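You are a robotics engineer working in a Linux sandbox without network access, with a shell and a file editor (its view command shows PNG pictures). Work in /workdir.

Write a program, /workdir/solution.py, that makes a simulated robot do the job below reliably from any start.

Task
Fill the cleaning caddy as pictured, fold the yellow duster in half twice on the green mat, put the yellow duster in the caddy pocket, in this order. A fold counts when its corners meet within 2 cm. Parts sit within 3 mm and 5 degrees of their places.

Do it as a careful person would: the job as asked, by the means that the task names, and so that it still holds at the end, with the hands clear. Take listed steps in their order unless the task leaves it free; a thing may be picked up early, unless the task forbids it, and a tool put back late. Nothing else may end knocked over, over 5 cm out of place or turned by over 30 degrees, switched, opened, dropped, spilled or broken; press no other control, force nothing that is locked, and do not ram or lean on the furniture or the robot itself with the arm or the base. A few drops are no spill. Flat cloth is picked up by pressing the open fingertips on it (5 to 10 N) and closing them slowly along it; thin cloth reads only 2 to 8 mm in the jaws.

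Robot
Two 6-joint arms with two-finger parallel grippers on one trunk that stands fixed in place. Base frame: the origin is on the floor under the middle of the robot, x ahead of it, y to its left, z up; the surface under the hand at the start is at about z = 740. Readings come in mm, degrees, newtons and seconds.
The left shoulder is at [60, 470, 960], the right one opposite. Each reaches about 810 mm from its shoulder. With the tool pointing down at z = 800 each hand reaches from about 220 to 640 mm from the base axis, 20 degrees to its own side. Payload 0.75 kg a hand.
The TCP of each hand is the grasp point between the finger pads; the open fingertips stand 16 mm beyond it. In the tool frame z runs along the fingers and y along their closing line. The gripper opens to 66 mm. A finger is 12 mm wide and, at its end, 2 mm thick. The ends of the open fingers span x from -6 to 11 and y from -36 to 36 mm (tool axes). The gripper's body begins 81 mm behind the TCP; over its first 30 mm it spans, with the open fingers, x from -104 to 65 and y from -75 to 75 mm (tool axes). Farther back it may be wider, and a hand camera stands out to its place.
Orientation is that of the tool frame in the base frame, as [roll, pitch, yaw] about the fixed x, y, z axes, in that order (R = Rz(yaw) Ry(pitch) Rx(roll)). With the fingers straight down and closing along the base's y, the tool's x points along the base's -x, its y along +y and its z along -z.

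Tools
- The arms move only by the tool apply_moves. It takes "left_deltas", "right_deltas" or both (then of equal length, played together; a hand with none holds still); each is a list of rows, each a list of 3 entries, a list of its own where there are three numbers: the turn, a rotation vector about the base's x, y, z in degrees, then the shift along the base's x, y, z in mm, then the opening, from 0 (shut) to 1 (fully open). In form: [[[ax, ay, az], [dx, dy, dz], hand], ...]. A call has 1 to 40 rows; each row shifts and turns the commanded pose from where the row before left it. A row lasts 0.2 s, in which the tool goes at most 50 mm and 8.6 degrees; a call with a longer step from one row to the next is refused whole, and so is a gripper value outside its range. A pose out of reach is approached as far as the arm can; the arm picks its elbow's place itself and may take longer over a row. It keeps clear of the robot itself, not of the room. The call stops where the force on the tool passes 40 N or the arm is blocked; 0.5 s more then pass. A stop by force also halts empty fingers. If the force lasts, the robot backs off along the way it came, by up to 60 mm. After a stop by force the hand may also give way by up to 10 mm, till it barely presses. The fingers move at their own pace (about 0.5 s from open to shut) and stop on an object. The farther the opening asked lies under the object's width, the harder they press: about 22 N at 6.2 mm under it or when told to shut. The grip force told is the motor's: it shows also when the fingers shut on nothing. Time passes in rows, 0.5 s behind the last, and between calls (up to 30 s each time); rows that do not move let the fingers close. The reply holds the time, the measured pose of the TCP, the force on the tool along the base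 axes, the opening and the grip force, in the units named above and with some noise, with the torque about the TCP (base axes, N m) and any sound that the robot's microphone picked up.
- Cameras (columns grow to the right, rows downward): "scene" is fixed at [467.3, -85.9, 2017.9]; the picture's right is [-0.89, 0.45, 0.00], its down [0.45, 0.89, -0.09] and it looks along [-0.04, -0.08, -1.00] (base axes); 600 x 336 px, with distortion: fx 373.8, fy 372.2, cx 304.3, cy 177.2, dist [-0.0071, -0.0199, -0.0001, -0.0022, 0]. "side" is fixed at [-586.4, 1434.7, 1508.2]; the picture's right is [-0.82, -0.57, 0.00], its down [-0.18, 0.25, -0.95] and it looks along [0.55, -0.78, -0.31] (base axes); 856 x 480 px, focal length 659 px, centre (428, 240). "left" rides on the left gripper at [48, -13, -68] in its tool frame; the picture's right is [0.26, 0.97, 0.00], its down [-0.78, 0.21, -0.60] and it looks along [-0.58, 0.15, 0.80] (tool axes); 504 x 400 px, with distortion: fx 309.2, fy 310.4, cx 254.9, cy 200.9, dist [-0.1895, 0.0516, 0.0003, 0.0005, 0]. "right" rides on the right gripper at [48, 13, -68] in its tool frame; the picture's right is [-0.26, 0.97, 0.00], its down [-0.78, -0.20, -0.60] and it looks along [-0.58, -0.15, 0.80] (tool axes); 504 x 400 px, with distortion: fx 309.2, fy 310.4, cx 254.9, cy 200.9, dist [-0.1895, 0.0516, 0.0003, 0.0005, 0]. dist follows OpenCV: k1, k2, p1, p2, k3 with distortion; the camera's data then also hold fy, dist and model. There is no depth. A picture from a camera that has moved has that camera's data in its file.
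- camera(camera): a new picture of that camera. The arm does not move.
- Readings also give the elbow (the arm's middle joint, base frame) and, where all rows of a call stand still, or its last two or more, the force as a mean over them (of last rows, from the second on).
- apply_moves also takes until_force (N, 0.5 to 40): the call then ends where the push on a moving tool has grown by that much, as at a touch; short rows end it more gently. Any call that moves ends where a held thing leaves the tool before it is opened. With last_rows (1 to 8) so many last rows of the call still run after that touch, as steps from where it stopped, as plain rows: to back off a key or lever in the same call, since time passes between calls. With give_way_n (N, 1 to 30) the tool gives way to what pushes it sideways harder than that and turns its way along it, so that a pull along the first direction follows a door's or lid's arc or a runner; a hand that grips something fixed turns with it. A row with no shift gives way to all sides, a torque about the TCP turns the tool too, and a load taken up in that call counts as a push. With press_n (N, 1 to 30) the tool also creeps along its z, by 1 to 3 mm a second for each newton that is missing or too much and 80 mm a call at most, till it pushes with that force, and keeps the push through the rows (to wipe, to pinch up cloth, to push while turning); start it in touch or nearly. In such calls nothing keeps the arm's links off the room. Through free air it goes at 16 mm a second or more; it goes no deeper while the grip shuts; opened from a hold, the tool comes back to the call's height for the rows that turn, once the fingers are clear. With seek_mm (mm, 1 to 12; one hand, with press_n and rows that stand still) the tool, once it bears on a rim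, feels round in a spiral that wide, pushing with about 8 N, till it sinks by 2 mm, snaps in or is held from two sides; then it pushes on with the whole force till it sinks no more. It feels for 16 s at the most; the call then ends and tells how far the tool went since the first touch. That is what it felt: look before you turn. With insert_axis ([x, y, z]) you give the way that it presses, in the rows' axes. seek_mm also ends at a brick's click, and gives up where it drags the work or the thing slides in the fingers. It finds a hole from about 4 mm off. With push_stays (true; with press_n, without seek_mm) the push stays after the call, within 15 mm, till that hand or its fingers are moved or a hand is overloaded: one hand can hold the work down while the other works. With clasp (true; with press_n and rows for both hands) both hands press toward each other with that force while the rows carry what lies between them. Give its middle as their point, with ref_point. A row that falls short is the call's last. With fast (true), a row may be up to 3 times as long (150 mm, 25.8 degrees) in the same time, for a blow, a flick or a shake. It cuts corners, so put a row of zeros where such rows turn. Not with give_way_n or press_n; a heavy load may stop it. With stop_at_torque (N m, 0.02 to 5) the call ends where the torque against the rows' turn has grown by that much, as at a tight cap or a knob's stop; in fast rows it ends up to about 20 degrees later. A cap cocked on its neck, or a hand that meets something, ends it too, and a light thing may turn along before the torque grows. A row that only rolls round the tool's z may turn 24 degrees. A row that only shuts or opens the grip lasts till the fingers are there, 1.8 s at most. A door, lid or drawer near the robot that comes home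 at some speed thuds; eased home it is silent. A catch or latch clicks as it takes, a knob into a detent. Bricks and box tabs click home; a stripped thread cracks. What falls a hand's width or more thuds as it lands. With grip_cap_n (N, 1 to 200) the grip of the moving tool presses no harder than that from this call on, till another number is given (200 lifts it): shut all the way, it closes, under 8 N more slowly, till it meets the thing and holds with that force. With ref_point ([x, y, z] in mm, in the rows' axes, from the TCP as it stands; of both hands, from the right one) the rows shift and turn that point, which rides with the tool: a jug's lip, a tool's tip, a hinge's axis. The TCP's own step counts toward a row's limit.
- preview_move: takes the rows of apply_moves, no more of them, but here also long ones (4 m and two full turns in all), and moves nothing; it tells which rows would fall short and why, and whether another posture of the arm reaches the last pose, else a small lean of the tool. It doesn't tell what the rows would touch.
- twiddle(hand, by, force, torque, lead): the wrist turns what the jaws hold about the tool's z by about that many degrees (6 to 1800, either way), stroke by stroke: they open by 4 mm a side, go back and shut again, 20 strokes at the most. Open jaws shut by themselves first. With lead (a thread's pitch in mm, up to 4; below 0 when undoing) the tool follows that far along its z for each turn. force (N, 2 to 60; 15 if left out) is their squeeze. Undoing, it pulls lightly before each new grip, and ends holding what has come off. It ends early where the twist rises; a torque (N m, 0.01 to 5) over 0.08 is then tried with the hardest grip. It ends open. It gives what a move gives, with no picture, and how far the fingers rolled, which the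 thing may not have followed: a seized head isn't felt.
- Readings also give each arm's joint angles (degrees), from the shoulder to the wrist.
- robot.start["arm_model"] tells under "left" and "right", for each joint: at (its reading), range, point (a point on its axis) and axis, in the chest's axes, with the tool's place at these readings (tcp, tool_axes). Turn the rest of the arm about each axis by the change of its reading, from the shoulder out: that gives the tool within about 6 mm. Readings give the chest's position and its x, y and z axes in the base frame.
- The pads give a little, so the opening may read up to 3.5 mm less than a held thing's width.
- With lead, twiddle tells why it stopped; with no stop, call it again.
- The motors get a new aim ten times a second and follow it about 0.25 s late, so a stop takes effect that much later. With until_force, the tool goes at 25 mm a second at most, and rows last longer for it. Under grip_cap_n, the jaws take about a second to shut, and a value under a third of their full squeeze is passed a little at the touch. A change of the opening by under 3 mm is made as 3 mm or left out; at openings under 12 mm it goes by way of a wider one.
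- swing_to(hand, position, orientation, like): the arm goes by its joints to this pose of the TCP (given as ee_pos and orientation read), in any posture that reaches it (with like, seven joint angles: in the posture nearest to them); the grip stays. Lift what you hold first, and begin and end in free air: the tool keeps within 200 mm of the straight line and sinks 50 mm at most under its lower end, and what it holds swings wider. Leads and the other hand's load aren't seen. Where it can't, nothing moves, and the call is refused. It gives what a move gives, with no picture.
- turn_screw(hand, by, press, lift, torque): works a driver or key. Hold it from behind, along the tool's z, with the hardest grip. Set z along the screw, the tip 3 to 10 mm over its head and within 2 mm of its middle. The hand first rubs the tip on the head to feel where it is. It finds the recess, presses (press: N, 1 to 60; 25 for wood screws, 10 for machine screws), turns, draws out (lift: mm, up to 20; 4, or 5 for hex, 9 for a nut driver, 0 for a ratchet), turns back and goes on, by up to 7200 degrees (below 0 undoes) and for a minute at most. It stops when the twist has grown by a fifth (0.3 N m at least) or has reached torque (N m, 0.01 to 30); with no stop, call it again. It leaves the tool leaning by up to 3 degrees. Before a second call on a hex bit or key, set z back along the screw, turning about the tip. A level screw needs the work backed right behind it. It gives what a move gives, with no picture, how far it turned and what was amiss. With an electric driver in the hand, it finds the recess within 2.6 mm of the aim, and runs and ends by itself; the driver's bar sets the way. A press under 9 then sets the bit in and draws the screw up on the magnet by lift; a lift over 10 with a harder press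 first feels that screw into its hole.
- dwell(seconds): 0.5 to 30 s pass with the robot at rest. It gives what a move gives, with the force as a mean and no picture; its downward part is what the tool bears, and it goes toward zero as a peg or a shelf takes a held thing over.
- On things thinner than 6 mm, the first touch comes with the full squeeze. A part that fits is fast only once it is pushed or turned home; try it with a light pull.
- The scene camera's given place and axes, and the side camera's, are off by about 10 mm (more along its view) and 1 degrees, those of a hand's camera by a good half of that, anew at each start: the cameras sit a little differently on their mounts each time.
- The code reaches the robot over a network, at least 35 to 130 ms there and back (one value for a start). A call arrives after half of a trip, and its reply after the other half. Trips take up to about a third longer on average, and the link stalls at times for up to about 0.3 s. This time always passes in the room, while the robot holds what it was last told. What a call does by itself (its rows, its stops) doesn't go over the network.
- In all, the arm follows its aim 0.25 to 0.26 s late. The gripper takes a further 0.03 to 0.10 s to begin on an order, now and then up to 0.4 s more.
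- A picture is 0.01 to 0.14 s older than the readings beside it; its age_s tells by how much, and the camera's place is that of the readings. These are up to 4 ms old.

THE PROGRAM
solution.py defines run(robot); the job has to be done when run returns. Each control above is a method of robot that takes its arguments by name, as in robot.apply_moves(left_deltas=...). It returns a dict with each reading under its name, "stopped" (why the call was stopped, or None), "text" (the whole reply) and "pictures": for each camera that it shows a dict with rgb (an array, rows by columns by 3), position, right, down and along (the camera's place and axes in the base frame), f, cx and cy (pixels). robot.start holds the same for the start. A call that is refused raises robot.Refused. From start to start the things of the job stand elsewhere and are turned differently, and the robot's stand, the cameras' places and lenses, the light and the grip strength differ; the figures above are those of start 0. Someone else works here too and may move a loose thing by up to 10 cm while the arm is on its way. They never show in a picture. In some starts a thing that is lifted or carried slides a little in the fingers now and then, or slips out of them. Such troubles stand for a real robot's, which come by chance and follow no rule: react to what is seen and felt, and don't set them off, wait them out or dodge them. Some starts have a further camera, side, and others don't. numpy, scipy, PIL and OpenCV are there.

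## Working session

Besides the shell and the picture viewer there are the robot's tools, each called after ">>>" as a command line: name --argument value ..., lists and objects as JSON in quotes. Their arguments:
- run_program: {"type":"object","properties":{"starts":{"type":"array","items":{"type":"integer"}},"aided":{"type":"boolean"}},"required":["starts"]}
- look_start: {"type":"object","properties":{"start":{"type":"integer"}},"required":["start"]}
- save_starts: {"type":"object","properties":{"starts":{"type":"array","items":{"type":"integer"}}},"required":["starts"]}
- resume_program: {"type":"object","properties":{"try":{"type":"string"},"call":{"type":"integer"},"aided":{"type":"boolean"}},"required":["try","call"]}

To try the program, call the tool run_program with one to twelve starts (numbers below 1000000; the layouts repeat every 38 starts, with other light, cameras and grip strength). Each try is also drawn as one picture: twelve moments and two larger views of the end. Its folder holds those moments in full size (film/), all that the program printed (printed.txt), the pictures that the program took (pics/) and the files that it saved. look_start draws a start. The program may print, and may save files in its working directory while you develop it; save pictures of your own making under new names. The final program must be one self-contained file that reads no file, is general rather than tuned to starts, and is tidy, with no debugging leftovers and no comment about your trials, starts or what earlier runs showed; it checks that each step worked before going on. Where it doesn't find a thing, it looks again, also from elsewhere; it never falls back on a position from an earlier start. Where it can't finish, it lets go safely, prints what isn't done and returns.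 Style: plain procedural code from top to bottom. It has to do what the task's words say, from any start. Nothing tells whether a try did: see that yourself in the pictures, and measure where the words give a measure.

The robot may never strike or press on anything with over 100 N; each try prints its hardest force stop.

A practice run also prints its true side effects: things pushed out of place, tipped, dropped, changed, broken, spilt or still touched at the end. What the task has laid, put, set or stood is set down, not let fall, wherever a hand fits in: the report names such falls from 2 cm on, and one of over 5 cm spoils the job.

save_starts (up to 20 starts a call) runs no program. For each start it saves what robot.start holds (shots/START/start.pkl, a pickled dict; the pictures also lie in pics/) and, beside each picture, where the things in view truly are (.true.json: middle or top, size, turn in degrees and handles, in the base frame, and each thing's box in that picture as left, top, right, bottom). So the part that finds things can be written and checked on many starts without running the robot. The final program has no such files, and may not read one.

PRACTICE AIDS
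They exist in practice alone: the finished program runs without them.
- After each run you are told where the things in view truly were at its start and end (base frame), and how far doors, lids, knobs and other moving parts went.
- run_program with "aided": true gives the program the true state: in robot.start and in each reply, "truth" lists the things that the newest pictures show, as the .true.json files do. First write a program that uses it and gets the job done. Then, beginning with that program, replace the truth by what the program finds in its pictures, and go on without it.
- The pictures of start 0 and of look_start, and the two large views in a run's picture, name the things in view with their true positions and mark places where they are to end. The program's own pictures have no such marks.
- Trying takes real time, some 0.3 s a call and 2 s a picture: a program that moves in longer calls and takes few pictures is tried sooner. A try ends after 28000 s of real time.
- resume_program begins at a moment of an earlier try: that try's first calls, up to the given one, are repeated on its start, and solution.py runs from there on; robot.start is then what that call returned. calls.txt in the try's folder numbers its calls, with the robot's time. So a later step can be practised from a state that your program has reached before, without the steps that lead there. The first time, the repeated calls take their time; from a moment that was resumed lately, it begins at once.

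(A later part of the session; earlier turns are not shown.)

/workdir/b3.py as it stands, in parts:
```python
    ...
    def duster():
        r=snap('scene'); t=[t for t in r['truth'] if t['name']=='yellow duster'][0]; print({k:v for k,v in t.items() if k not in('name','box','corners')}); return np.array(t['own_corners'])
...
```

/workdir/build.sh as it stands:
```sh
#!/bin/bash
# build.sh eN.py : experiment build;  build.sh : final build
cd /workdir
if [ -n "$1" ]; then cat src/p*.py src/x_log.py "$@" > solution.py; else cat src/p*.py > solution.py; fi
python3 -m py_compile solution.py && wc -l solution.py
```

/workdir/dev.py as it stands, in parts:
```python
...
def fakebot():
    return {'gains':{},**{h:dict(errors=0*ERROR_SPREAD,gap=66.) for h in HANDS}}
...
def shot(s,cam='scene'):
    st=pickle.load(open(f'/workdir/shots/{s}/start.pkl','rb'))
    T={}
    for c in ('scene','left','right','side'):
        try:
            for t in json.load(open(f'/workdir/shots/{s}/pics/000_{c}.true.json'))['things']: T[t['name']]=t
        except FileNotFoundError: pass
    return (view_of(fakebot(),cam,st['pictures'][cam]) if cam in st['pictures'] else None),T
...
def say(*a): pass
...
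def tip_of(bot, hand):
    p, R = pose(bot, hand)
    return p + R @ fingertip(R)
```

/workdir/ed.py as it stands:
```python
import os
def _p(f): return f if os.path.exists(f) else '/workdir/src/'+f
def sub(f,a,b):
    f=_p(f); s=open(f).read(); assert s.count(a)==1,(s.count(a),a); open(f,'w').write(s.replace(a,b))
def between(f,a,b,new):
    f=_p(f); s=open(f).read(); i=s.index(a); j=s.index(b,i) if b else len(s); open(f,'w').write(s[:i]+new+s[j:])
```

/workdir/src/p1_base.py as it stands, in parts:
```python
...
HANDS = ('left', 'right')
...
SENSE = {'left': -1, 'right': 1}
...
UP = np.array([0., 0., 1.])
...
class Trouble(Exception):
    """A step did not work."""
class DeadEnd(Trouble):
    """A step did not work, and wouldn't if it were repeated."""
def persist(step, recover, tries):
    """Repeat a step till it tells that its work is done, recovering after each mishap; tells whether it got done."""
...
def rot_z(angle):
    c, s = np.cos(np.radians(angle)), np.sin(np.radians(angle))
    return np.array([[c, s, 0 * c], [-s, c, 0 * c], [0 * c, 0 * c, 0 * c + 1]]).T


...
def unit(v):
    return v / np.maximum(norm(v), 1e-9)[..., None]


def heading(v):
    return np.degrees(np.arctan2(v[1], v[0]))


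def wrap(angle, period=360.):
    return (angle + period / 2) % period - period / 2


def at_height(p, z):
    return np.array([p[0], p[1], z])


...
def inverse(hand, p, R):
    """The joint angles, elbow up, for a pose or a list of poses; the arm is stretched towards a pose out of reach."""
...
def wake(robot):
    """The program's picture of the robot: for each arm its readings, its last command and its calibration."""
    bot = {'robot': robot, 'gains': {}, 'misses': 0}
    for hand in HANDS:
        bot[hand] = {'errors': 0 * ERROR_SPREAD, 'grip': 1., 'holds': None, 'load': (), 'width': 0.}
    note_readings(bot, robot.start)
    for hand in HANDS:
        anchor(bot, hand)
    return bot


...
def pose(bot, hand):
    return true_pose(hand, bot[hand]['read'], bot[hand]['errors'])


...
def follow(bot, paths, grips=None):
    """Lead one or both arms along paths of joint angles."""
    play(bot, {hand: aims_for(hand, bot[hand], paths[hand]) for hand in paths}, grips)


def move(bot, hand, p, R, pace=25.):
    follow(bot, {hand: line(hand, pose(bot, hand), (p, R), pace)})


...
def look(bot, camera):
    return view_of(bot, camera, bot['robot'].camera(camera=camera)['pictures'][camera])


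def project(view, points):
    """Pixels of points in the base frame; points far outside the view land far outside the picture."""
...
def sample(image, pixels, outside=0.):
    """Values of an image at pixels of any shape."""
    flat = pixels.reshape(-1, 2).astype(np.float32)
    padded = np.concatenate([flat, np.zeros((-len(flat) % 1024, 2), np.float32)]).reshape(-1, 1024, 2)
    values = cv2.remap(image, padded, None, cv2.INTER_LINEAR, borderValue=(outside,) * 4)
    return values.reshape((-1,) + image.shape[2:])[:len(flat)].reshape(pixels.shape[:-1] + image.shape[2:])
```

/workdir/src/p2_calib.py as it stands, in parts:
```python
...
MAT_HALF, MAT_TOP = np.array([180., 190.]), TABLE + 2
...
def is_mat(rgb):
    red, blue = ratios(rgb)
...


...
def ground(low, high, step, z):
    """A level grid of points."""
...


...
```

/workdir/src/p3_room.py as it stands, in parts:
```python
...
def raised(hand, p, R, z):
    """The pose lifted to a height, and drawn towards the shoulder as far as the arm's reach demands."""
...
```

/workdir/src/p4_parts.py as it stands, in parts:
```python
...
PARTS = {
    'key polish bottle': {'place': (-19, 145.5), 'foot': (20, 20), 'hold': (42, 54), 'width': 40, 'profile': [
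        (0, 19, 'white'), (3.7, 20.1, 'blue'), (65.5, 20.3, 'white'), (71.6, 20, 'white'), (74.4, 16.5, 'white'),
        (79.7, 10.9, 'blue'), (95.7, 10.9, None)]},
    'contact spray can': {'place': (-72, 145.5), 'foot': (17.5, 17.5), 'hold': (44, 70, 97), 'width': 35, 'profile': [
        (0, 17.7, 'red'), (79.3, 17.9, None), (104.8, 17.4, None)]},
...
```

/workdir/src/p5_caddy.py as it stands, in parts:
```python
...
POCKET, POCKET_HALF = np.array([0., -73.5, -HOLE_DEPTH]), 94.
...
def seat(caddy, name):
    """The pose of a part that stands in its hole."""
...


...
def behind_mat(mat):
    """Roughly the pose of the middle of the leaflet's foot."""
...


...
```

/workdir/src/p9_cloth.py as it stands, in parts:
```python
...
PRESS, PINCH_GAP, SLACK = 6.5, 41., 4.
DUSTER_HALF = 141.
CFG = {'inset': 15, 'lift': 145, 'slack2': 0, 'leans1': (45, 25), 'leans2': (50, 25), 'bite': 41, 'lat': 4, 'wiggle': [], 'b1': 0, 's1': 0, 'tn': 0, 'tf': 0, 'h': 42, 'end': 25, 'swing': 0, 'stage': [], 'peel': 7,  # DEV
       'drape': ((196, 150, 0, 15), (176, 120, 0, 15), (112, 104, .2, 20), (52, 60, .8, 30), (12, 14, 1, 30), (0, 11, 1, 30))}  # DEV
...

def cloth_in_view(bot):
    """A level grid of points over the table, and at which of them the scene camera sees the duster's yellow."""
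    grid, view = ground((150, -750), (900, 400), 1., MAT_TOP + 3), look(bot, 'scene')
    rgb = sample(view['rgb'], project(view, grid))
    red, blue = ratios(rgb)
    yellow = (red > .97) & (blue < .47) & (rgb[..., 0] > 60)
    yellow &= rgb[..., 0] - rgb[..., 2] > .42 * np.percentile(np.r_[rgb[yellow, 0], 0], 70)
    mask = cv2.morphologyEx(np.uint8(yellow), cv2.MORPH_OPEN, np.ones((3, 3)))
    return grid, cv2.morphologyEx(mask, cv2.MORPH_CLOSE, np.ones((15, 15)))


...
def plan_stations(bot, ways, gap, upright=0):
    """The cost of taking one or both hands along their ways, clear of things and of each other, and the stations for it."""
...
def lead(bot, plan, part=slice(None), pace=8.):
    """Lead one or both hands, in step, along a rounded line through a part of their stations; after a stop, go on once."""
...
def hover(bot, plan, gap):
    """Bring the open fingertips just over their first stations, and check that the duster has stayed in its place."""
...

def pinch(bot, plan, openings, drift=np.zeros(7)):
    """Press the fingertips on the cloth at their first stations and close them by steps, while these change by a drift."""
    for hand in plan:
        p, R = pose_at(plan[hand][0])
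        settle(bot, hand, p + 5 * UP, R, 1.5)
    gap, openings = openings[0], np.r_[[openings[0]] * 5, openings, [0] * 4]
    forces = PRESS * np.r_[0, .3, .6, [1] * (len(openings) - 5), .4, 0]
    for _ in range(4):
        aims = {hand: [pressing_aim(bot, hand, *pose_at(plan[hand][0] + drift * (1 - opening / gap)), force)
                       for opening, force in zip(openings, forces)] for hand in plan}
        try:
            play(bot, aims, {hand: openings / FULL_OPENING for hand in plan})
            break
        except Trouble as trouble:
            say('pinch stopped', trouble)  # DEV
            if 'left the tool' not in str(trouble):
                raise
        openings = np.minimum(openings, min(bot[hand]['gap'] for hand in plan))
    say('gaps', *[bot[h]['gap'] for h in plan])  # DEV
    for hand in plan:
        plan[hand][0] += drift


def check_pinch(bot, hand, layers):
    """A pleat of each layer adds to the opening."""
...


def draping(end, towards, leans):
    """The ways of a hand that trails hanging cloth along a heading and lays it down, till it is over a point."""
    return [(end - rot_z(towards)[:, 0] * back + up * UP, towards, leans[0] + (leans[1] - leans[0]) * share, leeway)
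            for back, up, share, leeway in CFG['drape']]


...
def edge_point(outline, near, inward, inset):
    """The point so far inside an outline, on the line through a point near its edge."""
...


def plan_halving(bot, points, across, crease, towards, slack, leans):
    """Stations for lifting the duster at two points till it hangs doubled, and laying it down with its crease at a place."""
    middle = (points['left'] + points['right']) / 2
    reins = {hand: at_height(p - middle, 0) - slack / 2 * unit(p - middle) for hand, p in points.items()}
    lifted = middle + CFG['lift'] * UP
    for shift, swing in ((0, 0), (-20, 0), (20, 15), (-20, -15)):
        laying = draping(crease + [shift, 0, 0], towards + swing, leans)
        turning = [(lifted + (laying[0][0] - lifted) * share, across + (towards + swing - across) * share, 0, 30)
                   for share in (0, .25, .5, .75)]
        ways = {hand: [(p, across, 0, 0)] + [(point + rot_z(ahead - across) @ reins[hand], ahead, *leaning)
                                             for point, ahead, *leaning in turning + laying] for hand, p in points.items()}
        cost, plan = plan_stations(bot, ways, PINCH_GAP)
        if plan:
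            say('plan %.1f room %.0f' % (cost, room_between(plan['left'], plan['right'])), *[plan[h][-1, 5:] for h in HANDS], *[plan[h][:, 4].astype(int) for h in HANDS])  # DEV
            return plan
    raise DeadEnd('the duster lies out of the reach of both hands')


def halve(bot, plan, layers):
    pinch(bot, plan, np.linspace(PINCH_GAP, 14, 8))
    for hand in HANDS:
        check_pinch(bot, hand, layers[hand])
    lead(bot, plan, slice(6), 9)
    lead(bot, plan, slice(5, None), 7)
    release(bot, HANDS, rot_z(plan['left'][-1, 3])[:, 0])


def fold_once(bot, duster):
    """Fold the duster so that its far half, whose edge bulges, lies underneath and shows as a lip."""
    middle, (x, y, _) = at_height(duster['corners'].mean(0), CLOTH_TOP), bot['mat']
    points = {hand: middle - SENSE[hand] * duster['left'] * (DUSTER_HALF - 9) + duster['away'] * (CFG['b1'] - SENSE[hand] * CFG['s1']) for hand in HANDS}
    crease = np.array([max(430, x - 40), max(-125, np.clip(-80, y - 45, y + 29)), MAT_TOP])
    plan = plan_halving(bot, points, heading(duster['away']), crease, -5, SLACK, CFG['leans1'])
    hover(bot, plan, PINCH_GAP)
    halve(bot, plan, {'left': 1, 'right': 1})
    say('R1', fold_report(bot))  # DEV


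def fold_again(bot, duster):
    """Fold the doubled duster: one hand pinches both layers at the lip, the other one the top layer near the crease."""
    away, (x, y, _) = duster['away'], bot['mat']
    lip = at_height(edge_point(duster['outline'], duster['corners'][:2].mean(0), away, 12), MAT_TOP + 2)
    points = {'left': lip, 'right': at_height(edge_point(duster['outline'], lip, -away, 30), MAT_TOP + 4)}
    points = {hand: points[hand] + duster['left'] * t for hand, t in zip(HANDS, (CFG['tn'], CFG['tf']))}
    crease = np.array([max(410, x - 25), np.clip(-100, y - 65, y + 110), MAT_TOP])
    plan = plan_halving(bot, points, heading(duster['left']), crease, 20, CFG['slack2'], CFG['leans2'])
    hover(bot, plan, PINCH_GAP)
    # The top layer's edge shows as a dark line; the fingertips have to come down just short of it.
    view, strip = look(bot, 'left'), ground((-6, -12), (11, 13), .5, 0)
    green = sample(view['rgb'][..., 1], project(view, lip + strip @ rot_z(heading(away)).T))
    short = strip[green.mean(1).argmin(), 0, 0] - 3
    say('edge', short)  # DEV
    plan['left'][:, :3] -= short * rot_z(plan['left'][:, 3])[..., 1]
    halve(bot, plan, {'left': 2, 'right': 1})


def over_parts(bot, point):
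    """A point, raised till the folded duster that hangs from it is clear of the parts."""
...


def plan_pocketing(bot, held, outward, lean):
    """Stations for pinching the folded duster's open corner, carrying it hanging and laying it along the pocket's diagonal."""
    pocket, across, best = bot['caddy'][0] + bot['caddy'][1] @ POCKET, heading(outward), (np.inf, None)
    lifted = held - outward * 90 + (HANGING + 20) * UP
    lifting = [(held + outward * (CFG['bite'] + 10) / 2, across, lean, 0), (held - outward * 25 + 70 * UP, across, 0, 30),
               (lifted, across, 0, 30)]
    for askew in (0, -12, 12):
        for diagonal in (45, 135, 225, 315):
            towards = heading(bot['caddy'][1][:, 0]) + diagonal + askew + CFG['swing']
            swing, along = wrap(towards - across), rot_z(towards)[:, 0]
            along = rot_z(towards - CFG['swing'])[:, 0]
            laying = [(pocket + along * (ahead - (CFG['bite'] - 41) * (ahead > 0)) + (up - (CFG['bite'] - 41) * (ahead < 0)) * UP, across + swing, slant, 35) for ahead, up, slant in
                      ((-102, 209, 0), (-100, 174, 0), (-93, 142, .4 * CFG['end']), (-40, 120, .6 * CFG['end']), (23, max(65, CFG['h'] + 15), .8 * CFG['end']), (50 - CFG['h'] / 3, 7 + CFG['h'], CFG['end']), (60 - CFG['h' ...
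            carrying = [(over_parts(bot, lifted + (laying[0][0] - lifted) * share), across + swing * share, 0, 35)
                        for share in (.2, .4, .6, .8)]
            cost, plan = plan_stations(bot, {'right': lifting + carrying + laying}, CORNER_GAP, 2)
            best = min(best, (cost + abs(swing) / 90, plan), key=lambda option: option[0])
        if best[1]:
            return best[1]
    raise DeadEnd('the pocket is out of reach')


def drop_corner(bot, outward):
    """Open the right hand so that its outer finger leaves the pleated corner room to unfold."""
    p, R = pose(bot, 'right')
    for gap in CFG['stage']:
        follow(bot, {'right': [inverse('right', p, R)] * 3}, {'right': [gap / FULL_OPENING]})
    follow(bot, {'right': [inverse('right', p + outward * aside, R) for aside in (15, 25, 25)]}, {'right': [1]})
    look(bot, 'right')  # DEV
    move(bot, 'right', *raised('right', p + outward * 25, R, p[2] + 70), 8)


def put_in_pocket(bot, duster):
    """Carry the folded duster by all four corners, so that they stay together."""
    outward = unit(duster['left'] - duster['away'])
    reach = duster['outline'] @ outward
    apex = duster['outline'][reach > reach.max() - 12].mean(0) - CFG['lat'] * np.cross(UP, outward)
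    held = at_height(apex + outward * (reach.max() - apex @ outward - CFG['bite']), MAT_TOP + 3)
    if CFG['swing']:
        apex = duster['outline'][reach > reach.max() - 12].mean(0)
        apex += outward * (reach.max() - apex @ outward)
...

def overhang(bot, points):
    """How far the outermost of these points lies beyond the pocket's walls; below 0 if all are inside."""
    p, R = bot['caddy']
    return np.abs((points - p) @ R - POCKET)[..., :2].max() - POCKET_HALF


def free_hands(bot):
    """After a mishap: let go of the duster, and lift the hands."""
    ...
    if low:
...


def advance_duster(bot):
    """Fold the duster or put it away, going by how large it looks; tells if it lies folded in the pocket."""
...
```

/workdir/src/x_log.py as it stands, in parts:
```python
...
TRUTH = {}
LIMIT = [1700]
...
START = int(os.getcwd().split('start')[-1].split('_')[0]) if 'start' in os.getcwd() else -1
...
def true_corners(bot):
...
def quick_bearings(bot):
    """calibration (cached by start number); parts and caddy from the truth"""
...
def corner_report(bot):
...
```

```bash
cd /workdir && cat > /tmp/e.py <<'EOF'
from ed import *
f='src/p9_cloth.py'
s=open(f).read()
a=s.index("CFG = {"); b=s.index("def cloth_in_view")
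s=s[:a]+'''CFG = {'bite': 43, 'lat': 0, 'h': 30, 'press': 6.5, 'towards': 20, 'lean': 5, 'peel': 7, 'x2': -25}  # DEV
# The folded duster: the opening with which it is pinched, and how far it then hangs down.
EDGE_GAP, HANGING = 53., 102.


'''+s[b:]
a=s.index("def plan_pocketing"); b=s.index("def overhang")
s=s[:a]+'''def plan_pocketing(bot, held, outward, lean):
    """Stations for pinching the folded duster's open edge, carrying it hanging and laying it along a side of the pocket."""
    pocket, across, best = bot['caddy'][0] + bot['caddy'][1] @ POCKET, heading(outward), (np.inf, None)
    lifted, h = held - outward * 60 + (HANGING + 35) * UP, CFG['h']
    lifting = [(held + outward * (CFG['bite'] + 10) / 2, across, lean, 0), (held - outward * 25 + 70 * UP, across, 0, 30), (lifted, across, 0, 30)]
    for askew in (0, -8, 8):
        for quarter in (0, 90, 180, 270):
            swing = wrap(heading(bot['caddy'][1][:, 0]) + quarter + askew - across)
            along = rot_z(swing) @ outward
            laying = [(pocket + along * ahead + up * UP, across + swing, slant, 35) for ahead, up, slant in
                      ((-75, 162, 0), (-75, 120, 0), (-68, 88, 10), (-36, 78, 15), (2, max(42, h + 15), 20), (20 - h / 3, h + 7, 25), (30 - h / 3, h, 25))]
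            carrying = [(over_parts(bot, lifted + (laying[0][0] - lifted) * share), across + swing * share, 0, 35)
                        for share in (.2, .4, .6, .8)]
            cost, plan = plan_stations(bot, {'right': lifting + carrying + laying}, EDGE_GAP, 2)
            best = min(best, (cost + abs(swing) / 90, plan), key=lambda option: option[0])
        if best[1]:
            say('plan3 %.1f' % best[0], best[1]['right'][-1, 3:].round())  # DEV
            return best[1]
    raise DeadEnd('the pocket is out of reach')


def drop_edge(bot, outward):
    """Open the right hand so that its outer finger leaves the pleated edge room to unfold."""
    p, R = pose(bot, 'right')
    follow(bot, {'right': [inverse('right', p + outward * aside, R) for aside in (8, 12, 12)]}, {'right': [.9]})
    look(bot, 'right')  # DEV
    move(bot, 'right', *raised('right', p + outward * 12, R, p[2] + 70), 8)


def put_in_pocket(bot, duster):
    """Carry the folded duster by all four layers at the middle of its near edge, so that they stay together."""
    outward = -duster['away']
    held = at_height(edge_point(duster['outline'], duster['corners'][:2].mean(0) + CFG['lat'] * duster['left'], -outward, CFG['bite']), MAT_TOP + 3)
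    plan = plan_pocketing(bot, held, outward, CFG['lean'])
    gap = CFG['bite'] + 10
    hover(bot, plan, gap)
    pinch(bot, plan, np.linspace(gap, 14, 8), CFG['press'], np.r_[-outward * gap / 2, 0, CFG['peel'], 0, 0])
    check_pinch(bot, 'right', 2)
    lead(bot, plan, slice(2))
    view = look(bot, 'right')
    under = sample(view['rgb'], project(view, at_height(held, MAT_TOP) + ground((-15, -45), (6, 46), 2., 0) @ rot_z(heading(outward)).T))
    say('under %.2f' % is_mat(under).mean(), (true_corners(bot)[:, 2] - 742).round() if TRUTH else '')  # DEV
    if is_mat(under).mean() < .03:
        lead(bot, {'right': plan['right'][1::-1] + np.r_[6 * UP - 10 * outward, 0, 0, 0, 0]})
        drop_edge(bot, outward)
        raise Trouble("the duster's lowest layer was not caught")
    lead(bot, plan, slice(1, 8), 10)
    look(bot, 'right')  # DEV
    say('hang', (true_corners(bot)[:, 2] - tip_of(bot, 'right')[2]).round() if TRUTH else '', bot['right']['gap'])  # DEV
    lead(bot, plan, slice(7, None), 7)
    drop_edge(bot, rot_z(plan['right'][-1, 3])[:, 0])
    say('R3', corner_report(bot))  # DEV


'''+s[b:]
open(f,'w').write(s)
sub(f,"for back, up, share, leeway in CFG['drape']]","""for back, up, share, leeway in ((196, 150, 0, 15), (176, 120, 0, 15), (112, 104, .2, 20),
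                                            (52, 60, .8, 30), (12, 14, 1, 30), (0, 11, 1, 30))]""")
sub(f,"CFG['lift']","145")
sub(f," + duster['away'] * (CFG['b1'] - SENSE[hand] * CFG['s1'])","")
sub(f,"CFG['leans1']","(45, 25)")
sub(f,"""    points = {hand: points[hand] + duster['left'] * t for hand, t in zip(HANDS, (CFG['tn'], CFG['tf']))}
""","")
sub(f,"crease, 20, CFG['slack2'], CFG['leans2'])","crease, CFG['towards'], 0, (50, 25))")
sub(f,"max(410, x - 25)","max(410, x + CFG['x2'])")
sub(f,"def pinch(bot, plan, openings, drift=np.zeros(7)):","def pinch(bot, plan, openings, press, drift=np.zeros(7)):")
sub(f,"forces = PRESS * np.r_","forces = press * np.r_")
sub(f,"np.linspace(PINCH_GAP, 14, 8))","np.linspace(PINCH_GAP, 14, 8), PRESS)")
sub('src/p1_base.py',", 'misses': 0}","}")
EOF
PYTHONPATH=. python3 /tmp/e.py; sed -n 1,30p src/p5_caddy.py; grep -n "def obstacles" -A12 src/*.py; grep -n "def behind_mat" -A5 src/*.py
cat > t_all.py <<'EOF'
from dev import *
import dev, time
from multiprocessing import Pool
class Stop(Exception): pass
def _hover(*a): raise Stop
OUT=[]
dev.hover=_hover; dev.say=lambda *a: OUT.append(' '.join(str(x) for x in a)[:int(34)])
exec(sys.argv[1])
def duster_at(c):
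    c=np.c_[np.array(c,float),np.full(4,745.)]
    outline=np.concatenate([np.linspace(c[i],c[(i+1)%4],150) for i in range(4)])
    left=unit(c[0]-c[1]+c[3]-c[2])
    return dict(corners=c,outline=outline,left=left,away=np.cross(left,UP))
def one(s):
    _,T=shot(s); bot=fakebot(); x,y=T['green mat']['top'][:2]; bot['mat']=np.array([x,y,0.]); bot['leaflet']=behind_mat(bot['mat'])
    k=T['cleaning caddy']; bot['caddy']=(np.array(k['centre'])+[0,0,13],rot_z(k['yaw'])); bot['parts']={n:seat(bot['caddy'],n) for n in PARTS}
    for h in HANDS: bot[h]['holds']=None
    OUT.clear(); c1=np.array([max(430,x-40),max(-125,np.clip(-80,y-45,y+29))]); c2=np.array([max(410,x+CFG['x2']),np.clip(-100,y-65,y+110)])
    D=[np.array(T['yellow duster']['own_corners'])[:,:2], c1+[(-110,151),(-134,-125),(-4,-142),(24,130)], c2+np.array([(-126,54),(-129,-81),(2,-71),(9,56)])@rot_z(CFG['towards'])[:2,:2].T]
    for f,c in zip((fold_once,fold_again,put_in_pocket),D):
        if f.__name__ not in DO: continue
        t=time.time()
        try: f(bot,duster_at(c))
        except Stop: pass
        except Trouble as e: OUT.append('XXXXXXXX')
    return f'{s} {x:.0f} {y:.0f} '+' | '.join(OUT)
DO=sys.argv[2]
with Pool(8) as p: print('\n'.join(p.map(one,range(38))))
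EOF
nproc; time python3 t_all.py "CFG['towards']=5" "fold_once fold_again put_in_pocket"
```

```text
# ---------------------------------------------------------------- the caddy and its leaflet

# The caddy's frame has its origin in the middle of its top, and y runs from the pocket to the holes.
CADDY_HALF, CADDY_HEIGHT, HOLE_DEPTH, HOLE_PLAY = np.array([100., 173.5]), 26., 20., .75
POCKET, POCKET_HALF = np.array([0., -73.5, -HOLE_DEPTH]), 94.


def hole_half(part):
    return HOLE_PLAY + np.array(part['foot'])


def seat(caddy, name):
    """The pose of a part that stands in its hole."""
    return caddy[0] + caddy[1] @ [*PARTS[name]['place'], -HOLE_DEPTH], caddy[1]


def caddy_solids(caddy):
    p, R = caddy
    return [solid(p + R @ [x, y, -13], [dx, dy, 13], R)
            for x, y, dx, dy in ((0, 97, 100, 76.5), (-97, 0, 3, 173.5), (97, 0, 3, 173.5), (0, -170.5, 100, 3))]


def caddy_edges(eye, filled):
    """The rims of the empty holes, the colour tags, and those sides of the top whose flank an eye doesn't see."""
    edges = [edge for edge in rectangle(0, 0, 0, CADDY_HALF, 8) if np.cross(edge[1][0], UP) @ (eye - edge[0][0]) < 0]
    for name, part in PARTS.items():
        (x, y), half = part['place'], hole_half(part)
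        edges += rectangle(x, y - half[1] - 4.5, 0, (7.1, 2.6), 3.5)
src/p6_plan.py:10:def obstacles(bot, but=None):
src/p6_plan.py-11-    parts = [s for name, where in bot['parts'].items() if name != but for s in part_solids(name, *where)]
src/p6_plan.py-12-    return furniture(bot) + caddy_solids(bot['caddy']) + parts
src/p6_plan.py-13-
src/p6_plan.py-14-
src/p6_plan.py-15-@cache
src/p6_plan.py-16-def grips_on(name):
src/p6_plan.py-17-    """Ways to hold a part: the tool's pose in the part's frame, the width between the pads, and a cost.
src/p6_plan.py-18-
src/p6_plan.py-19-    A box is best held near the end that faces the hand's camera. Taken askew, it turns as the pads close.
src/p6_plan.py-20-    """
src/p6_plan.py-21-    part, found = PARTS[name], []
src/p6_plan.py-22-    length, width = part['size'][:2] if 'size' in part else (0, part['width'])
src/p5_caddy.py:73:def behind_mat(mat):
src/p5_caddy.py-74-    """Roughly the pose of the middle of the leaflet's foot."""
src/p5_caddy.py-75-    return at_height(mat, TABLE) + rot_z(mat[2]) @ [187, 0, 0], rot_z(mat[2])
src/p5_caddy.py-76-
src/p5_caddy.py-77-
src/p5_caddy.py-78-def fit_leaflet(views, leaflet):
2
0 410 -185 plan 6.0 room 86 [21.  0.] [  0. 1 | XXXXXXXX | plan3 2.0 [-182.   10.    0.    0.
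1 460 -135 plan 4.9 room 61 [9. 0.] [  0. 180 | plan 10.2 room 34 [36.  0.] [0. 0. | plan3 1.8 [-179.   15.    0.    0.
2 510 -35 plan 5.0 room 61 [9. 0.] [  0. 180 | plan 10.9 room 34 [36.  0.] [0. 0. | plan3 1.9 [-173.   15.    0.    0.
3 460 -85 plan 4.5 room 61 [9. 0.] [  0. 180 | plan 10.2 room 34 [36.  0.] [0. 0. | plan3 2.0 [-167.   15.    0.    0.
4 460 15 plan 4.3 room 56 [6. 0.] [  0. 180 | plan 10.4 room 26 [30.  0.] [-3.   | plan3 1.9 [-170.   10.    0.    0.
5 460 -35 plan 4.4 room 61 [9. 0.] [  0. 180 | plan 10.2 room 34 [36.  0.] [0. 0. | plan3 2.4 [-164.   20.    0.    0.
6 460 15 plan 4.2 room 56 [6. 0.] [  0. 180 | plan 10.4 room 26 [30.  0.] [-3.   | plan3 1.9 [-170.   10.    0.    0.
7 460 15 plan 4.3 room 56 [6. 0.] [  0. 180 | plan 10.4 room 26 [30.  0.] [-3.   | plan3 1.8 [-174.   10.    0.    0.
8 460 15 plan 4.3 room 56 [6. 0.] [  0. 180 | plan 10.4 room 26 [30.  0.] [-3.   | plan3 1.8 [-183.   10.    0.    0.
9 460 -85 plan 4.4 room 61 [9. 0.] [  0. 180 | plan 10.2 room 34 [36.  0.] [0. 0. | plan3 2.3 [-170.   20.    0.    0.
10 460 15 plan 4.3 room 56 [6. 0.] [  0. 180 | plan 10.4 room 26 [30.  0.] [-3.   | plan3 1.7 [-186.   15.    0.    0.
11 460 -35 plan 4.6 room 91 [0. 0.] [0. 0.] [ | plan 10.2 room 34 [36.  0.] [0. 0. | plan3 1.9 [-183.   10.    0.    0.
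12 460 15 plan 4.2 room 56 [6. 0.] [  0. 180 | plan 10.4 room 26 [30.  0.] [-3.   | plan3 1.8 [-192.   10.    0.    0.
13 460 15 plan 4.3 room 56 [6. 0.] [  0. 180 | plan 10.4 room 26 [30.  0.] [-3.   | plan3 2.0 [-172.   20.    0.    0.
14 460 -85 plan 4.5 room 61 [9. 0.] [  0. 180 | plan 10.2 room 34 [36.  0.] [0. 0. | plan3 1.8 [-180.   10.    0.    0.
15 460 -85 plan 4.5 room 61 [9. 0.] [  0. 180 | plan 10.2 room 34 [36.  0.] [0. 0. | plan3 2.0 [-175.    5.    0.    0.
16 510 -135 plan 6.4 room 86 [21.  0.] [  0. 1 | plan 11.0 room 39 [39.  0.] [0. 0. | plan3 5.5 [-267.   25.   24.    0.
17 510 -35 plan 5.7 room 86 [0. 0.] [3. 0.] [ | plan 10.9 room 34 [36.  0.] [0. 0. | plan3 2.0 [-173.   10.    0.    0.
18 460 -35 plan 4.5 room 61 [9. 0.] [  0. 180 | plan 10.2 room 34 [36.  0.] [0. 0. | plan3 1.8 [-173.   15.    0.    0.
19 460 -135 plan 5.1 room 66 [12.  0.] [  0. 1 | plan 10.2 room 34 [36.  0.] [0. 0. | plan3 2.1 [-172.   10.    0.    0.
20 460 -85 plan 4.5 room 61 [9. 0.] [  0. 180 | plan 10.2 room 34 [36.  0.] [0. 0. | plan3 1.9 [-175.   10.    0.    0.
21 460 -85 plan 4.6 room 61 [9. 0.] [  0. 180 | plan 10.2 room 34 [36.  0.] [0. 0. | plan3 1.8 [-184.   10.    0.    0.
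22 460 15 plan 4.3 room 56 [6. 0.] [  0. 180 | plan 10.4 room 26 [30.  0.] [-3.   | plan3 2.0 [-166.   10.    0.    0.
23 410 -35 plan 4.3 room 56 [6. 0.] [  0. 180 | plan 9.9 room 34 [36.  0.] [0. 0.] | plan3 1.8 [-178.    5.    0.    0.
24 460 -85 plan 4.5 room 61 [9. 0.] [  0. 180 | plan 10.2 room 34 [36.  0.] [0. 0. | plan3 1.9 [-182.   10.    0.    0.
25 460 15 plan 4.2 room 56 [6. 0.] [  0. 180 | plan 10.4 room 26 [30.  0.] [-3.   | plan3 1.8 [-176.   10.    0.    0.
26 460 -85 plan 5.2 room 86 [0. 0.] [3. 0.] [ | plan 10.2 room 34 [36.  0.] [0. 0. | plan3 2.0 [-194.   10.    0.    0.
27 460 -85 plan 4.4 room 61 [9. 0.] [  0. 180 | plan 10.2 room 34 [36.  0.] [0. 0. | plan3 2.4 [-187.   25.    0.    0.
28 460 15 plan 5.2 room 86 [0. 0.] [3. 0.] [ | plan 10.4 room 26 [30.  0.] [-3.   | plan3 1.8 [-178.   15.    0.    0.
29 460 -85 plan 4.6 room 61 [9. 0.] [  0. 180 | plan 10.2 room 34 [36.  0.] [0. 0. | plan3 1.8 [-177.   10.    0.    0.
30 460 -85 plan 4.5 room 61 [9. 0.] [  0. 180 | plan 10.2 room 34 [36.  0.] [0. 0. | plan3 1.9 [-178.    5.    0.    0.
31 460 -35 plan 4.4 room 56 [6. 0.] [  0. 180 | plan 10.2 room 34 [36.  0.] [0. 0. | plan3 2.0 [-174.   20.    0.    0.
32 460 -35 plan 4.4 room 56 [6. 0.] [  0. 180 | plan 10.2 room 34 [36.  0.] [0. 0. | plan3 2.1 [-249.   25.    0.    0.
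33 510 -135 plan 7.0 room 101 [27.  0.] [  0.  | plan 11.0 room 39 [39.  0.] [0. 0. | plan3 2.1 [-190.   20.    0.    0.
34 460 -135 plan 4.9 room 61 [9. 0.] [  0. 180 | plan 10.2 room 34 [36.  0.] [0. 0. | plan3 2.2 [-255.   25.    0.    0.
35 460 15 plan 4.4 room 56 [6. 0.] [  0. 180 | plan 10.4 room 26 [30.  0.] [-3.   | plan3 1.9 [-171.   10.    0.    0.
36 460 15 plan 4.3 room 56 [6. 0.] [  0. 180 | plan 10.4 room 26 [30.  0.] [-3.   | plan3 1.9 [-173.   20.    0.    0.
37 510 -85 plan 5.5 room 66 [12.  0.] [  0. 1 | plan 10.9 room 34 [36.  0.] [0. 0. | plan3 2.1 [-192.   20.    0.    0.
real	2m29.093s
user	4m43.768s
sys	0m0.647s
```

```bash
cd /workdir && cat > /tmp/e.py <<'EOF'
from ed import *
f='src/p9_cloth.py'
sub(f,"'x2': -25}","'x2': -25, 'skew': 0}")
sub(f,"POCKET, heading(outward), (np.inf, None)","POCKET, heading(outward) - CFG['skew'], (np.inf, None)")
sub(f,"lifting = [(held + outward * (CFG['bite'] + 10) / 2,","lifting = [(held + rot_z(across)[:, 0] * CFG['gap'] / 2,")
sub(f,"askew - across)","askew - heading(outward))")
sub(f,"    gap = CFG['bite'] + 10\n","    gap = CFG['gap']\n")
sub(f,"np.r_[-outward * gap / 2,","np.r_[held - plan['right'][0, :3],")
sub(f,"'bite': 43,","'bite': 43, 'gap': 53,")
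sub(f,"+ CFG['lat'] * duster['left']","+ (CFG['lat'] - .25 * CFG['skew']) * duster['left']")
EOF
PYTHONPATH=. python3 /tmp/e.py; cat > e39.py <<'EOF'


def experiment(bot):
    LIMIT[0] = 400
    k = STARTS.index(START) % 4
    CFG.update([dict(lean=3.5), dict(press=4), dict(skew=20, bite=41), dict(skew=30, lean=4, bite=39, gap=55)][k])
    quick_bearings(bot)
    say('cfg', k)
    persist(lambda: advance_duster(bot), lambda: free_hands(bot), 4)


STARTS = [168, 155, 162, 154, 170, 175, 2, 1, 7, 19, 22, 9]
EOF
./build.sh e39.py; sed -i 's/cfg\\|edge/cfg\\|hang\\|edge/' t_l.sh; sed -i 's/"cfg\\|hang/"cfg\\|\\] hang/' t_l.sh; cat t_l.sh
```

```text
2237 solution.py
#!/bin/bash
# t_l.sh RUN : one line per start
for d in $(ls -d runs/$1_* | sort -t t -k3 -n); do echo "${d#*start}: $(grep -h "cfg\|\] hang\|edge\|under\|\] R \[\|\] R[0-9]\|TROUBLE\|stroke\|Error\|gaps\|stopped" $d/say.txt | cut -d' ' -f3- | uniq | tr -s ' ' | tr '\n' ';')"; done | sed 's/;R \[[^;]*overhang -\?[0-9]\?[0-9];$//' | sed 's/ overhang [0-9-]*//g' | sort -t' ' -k3,3 -s
```

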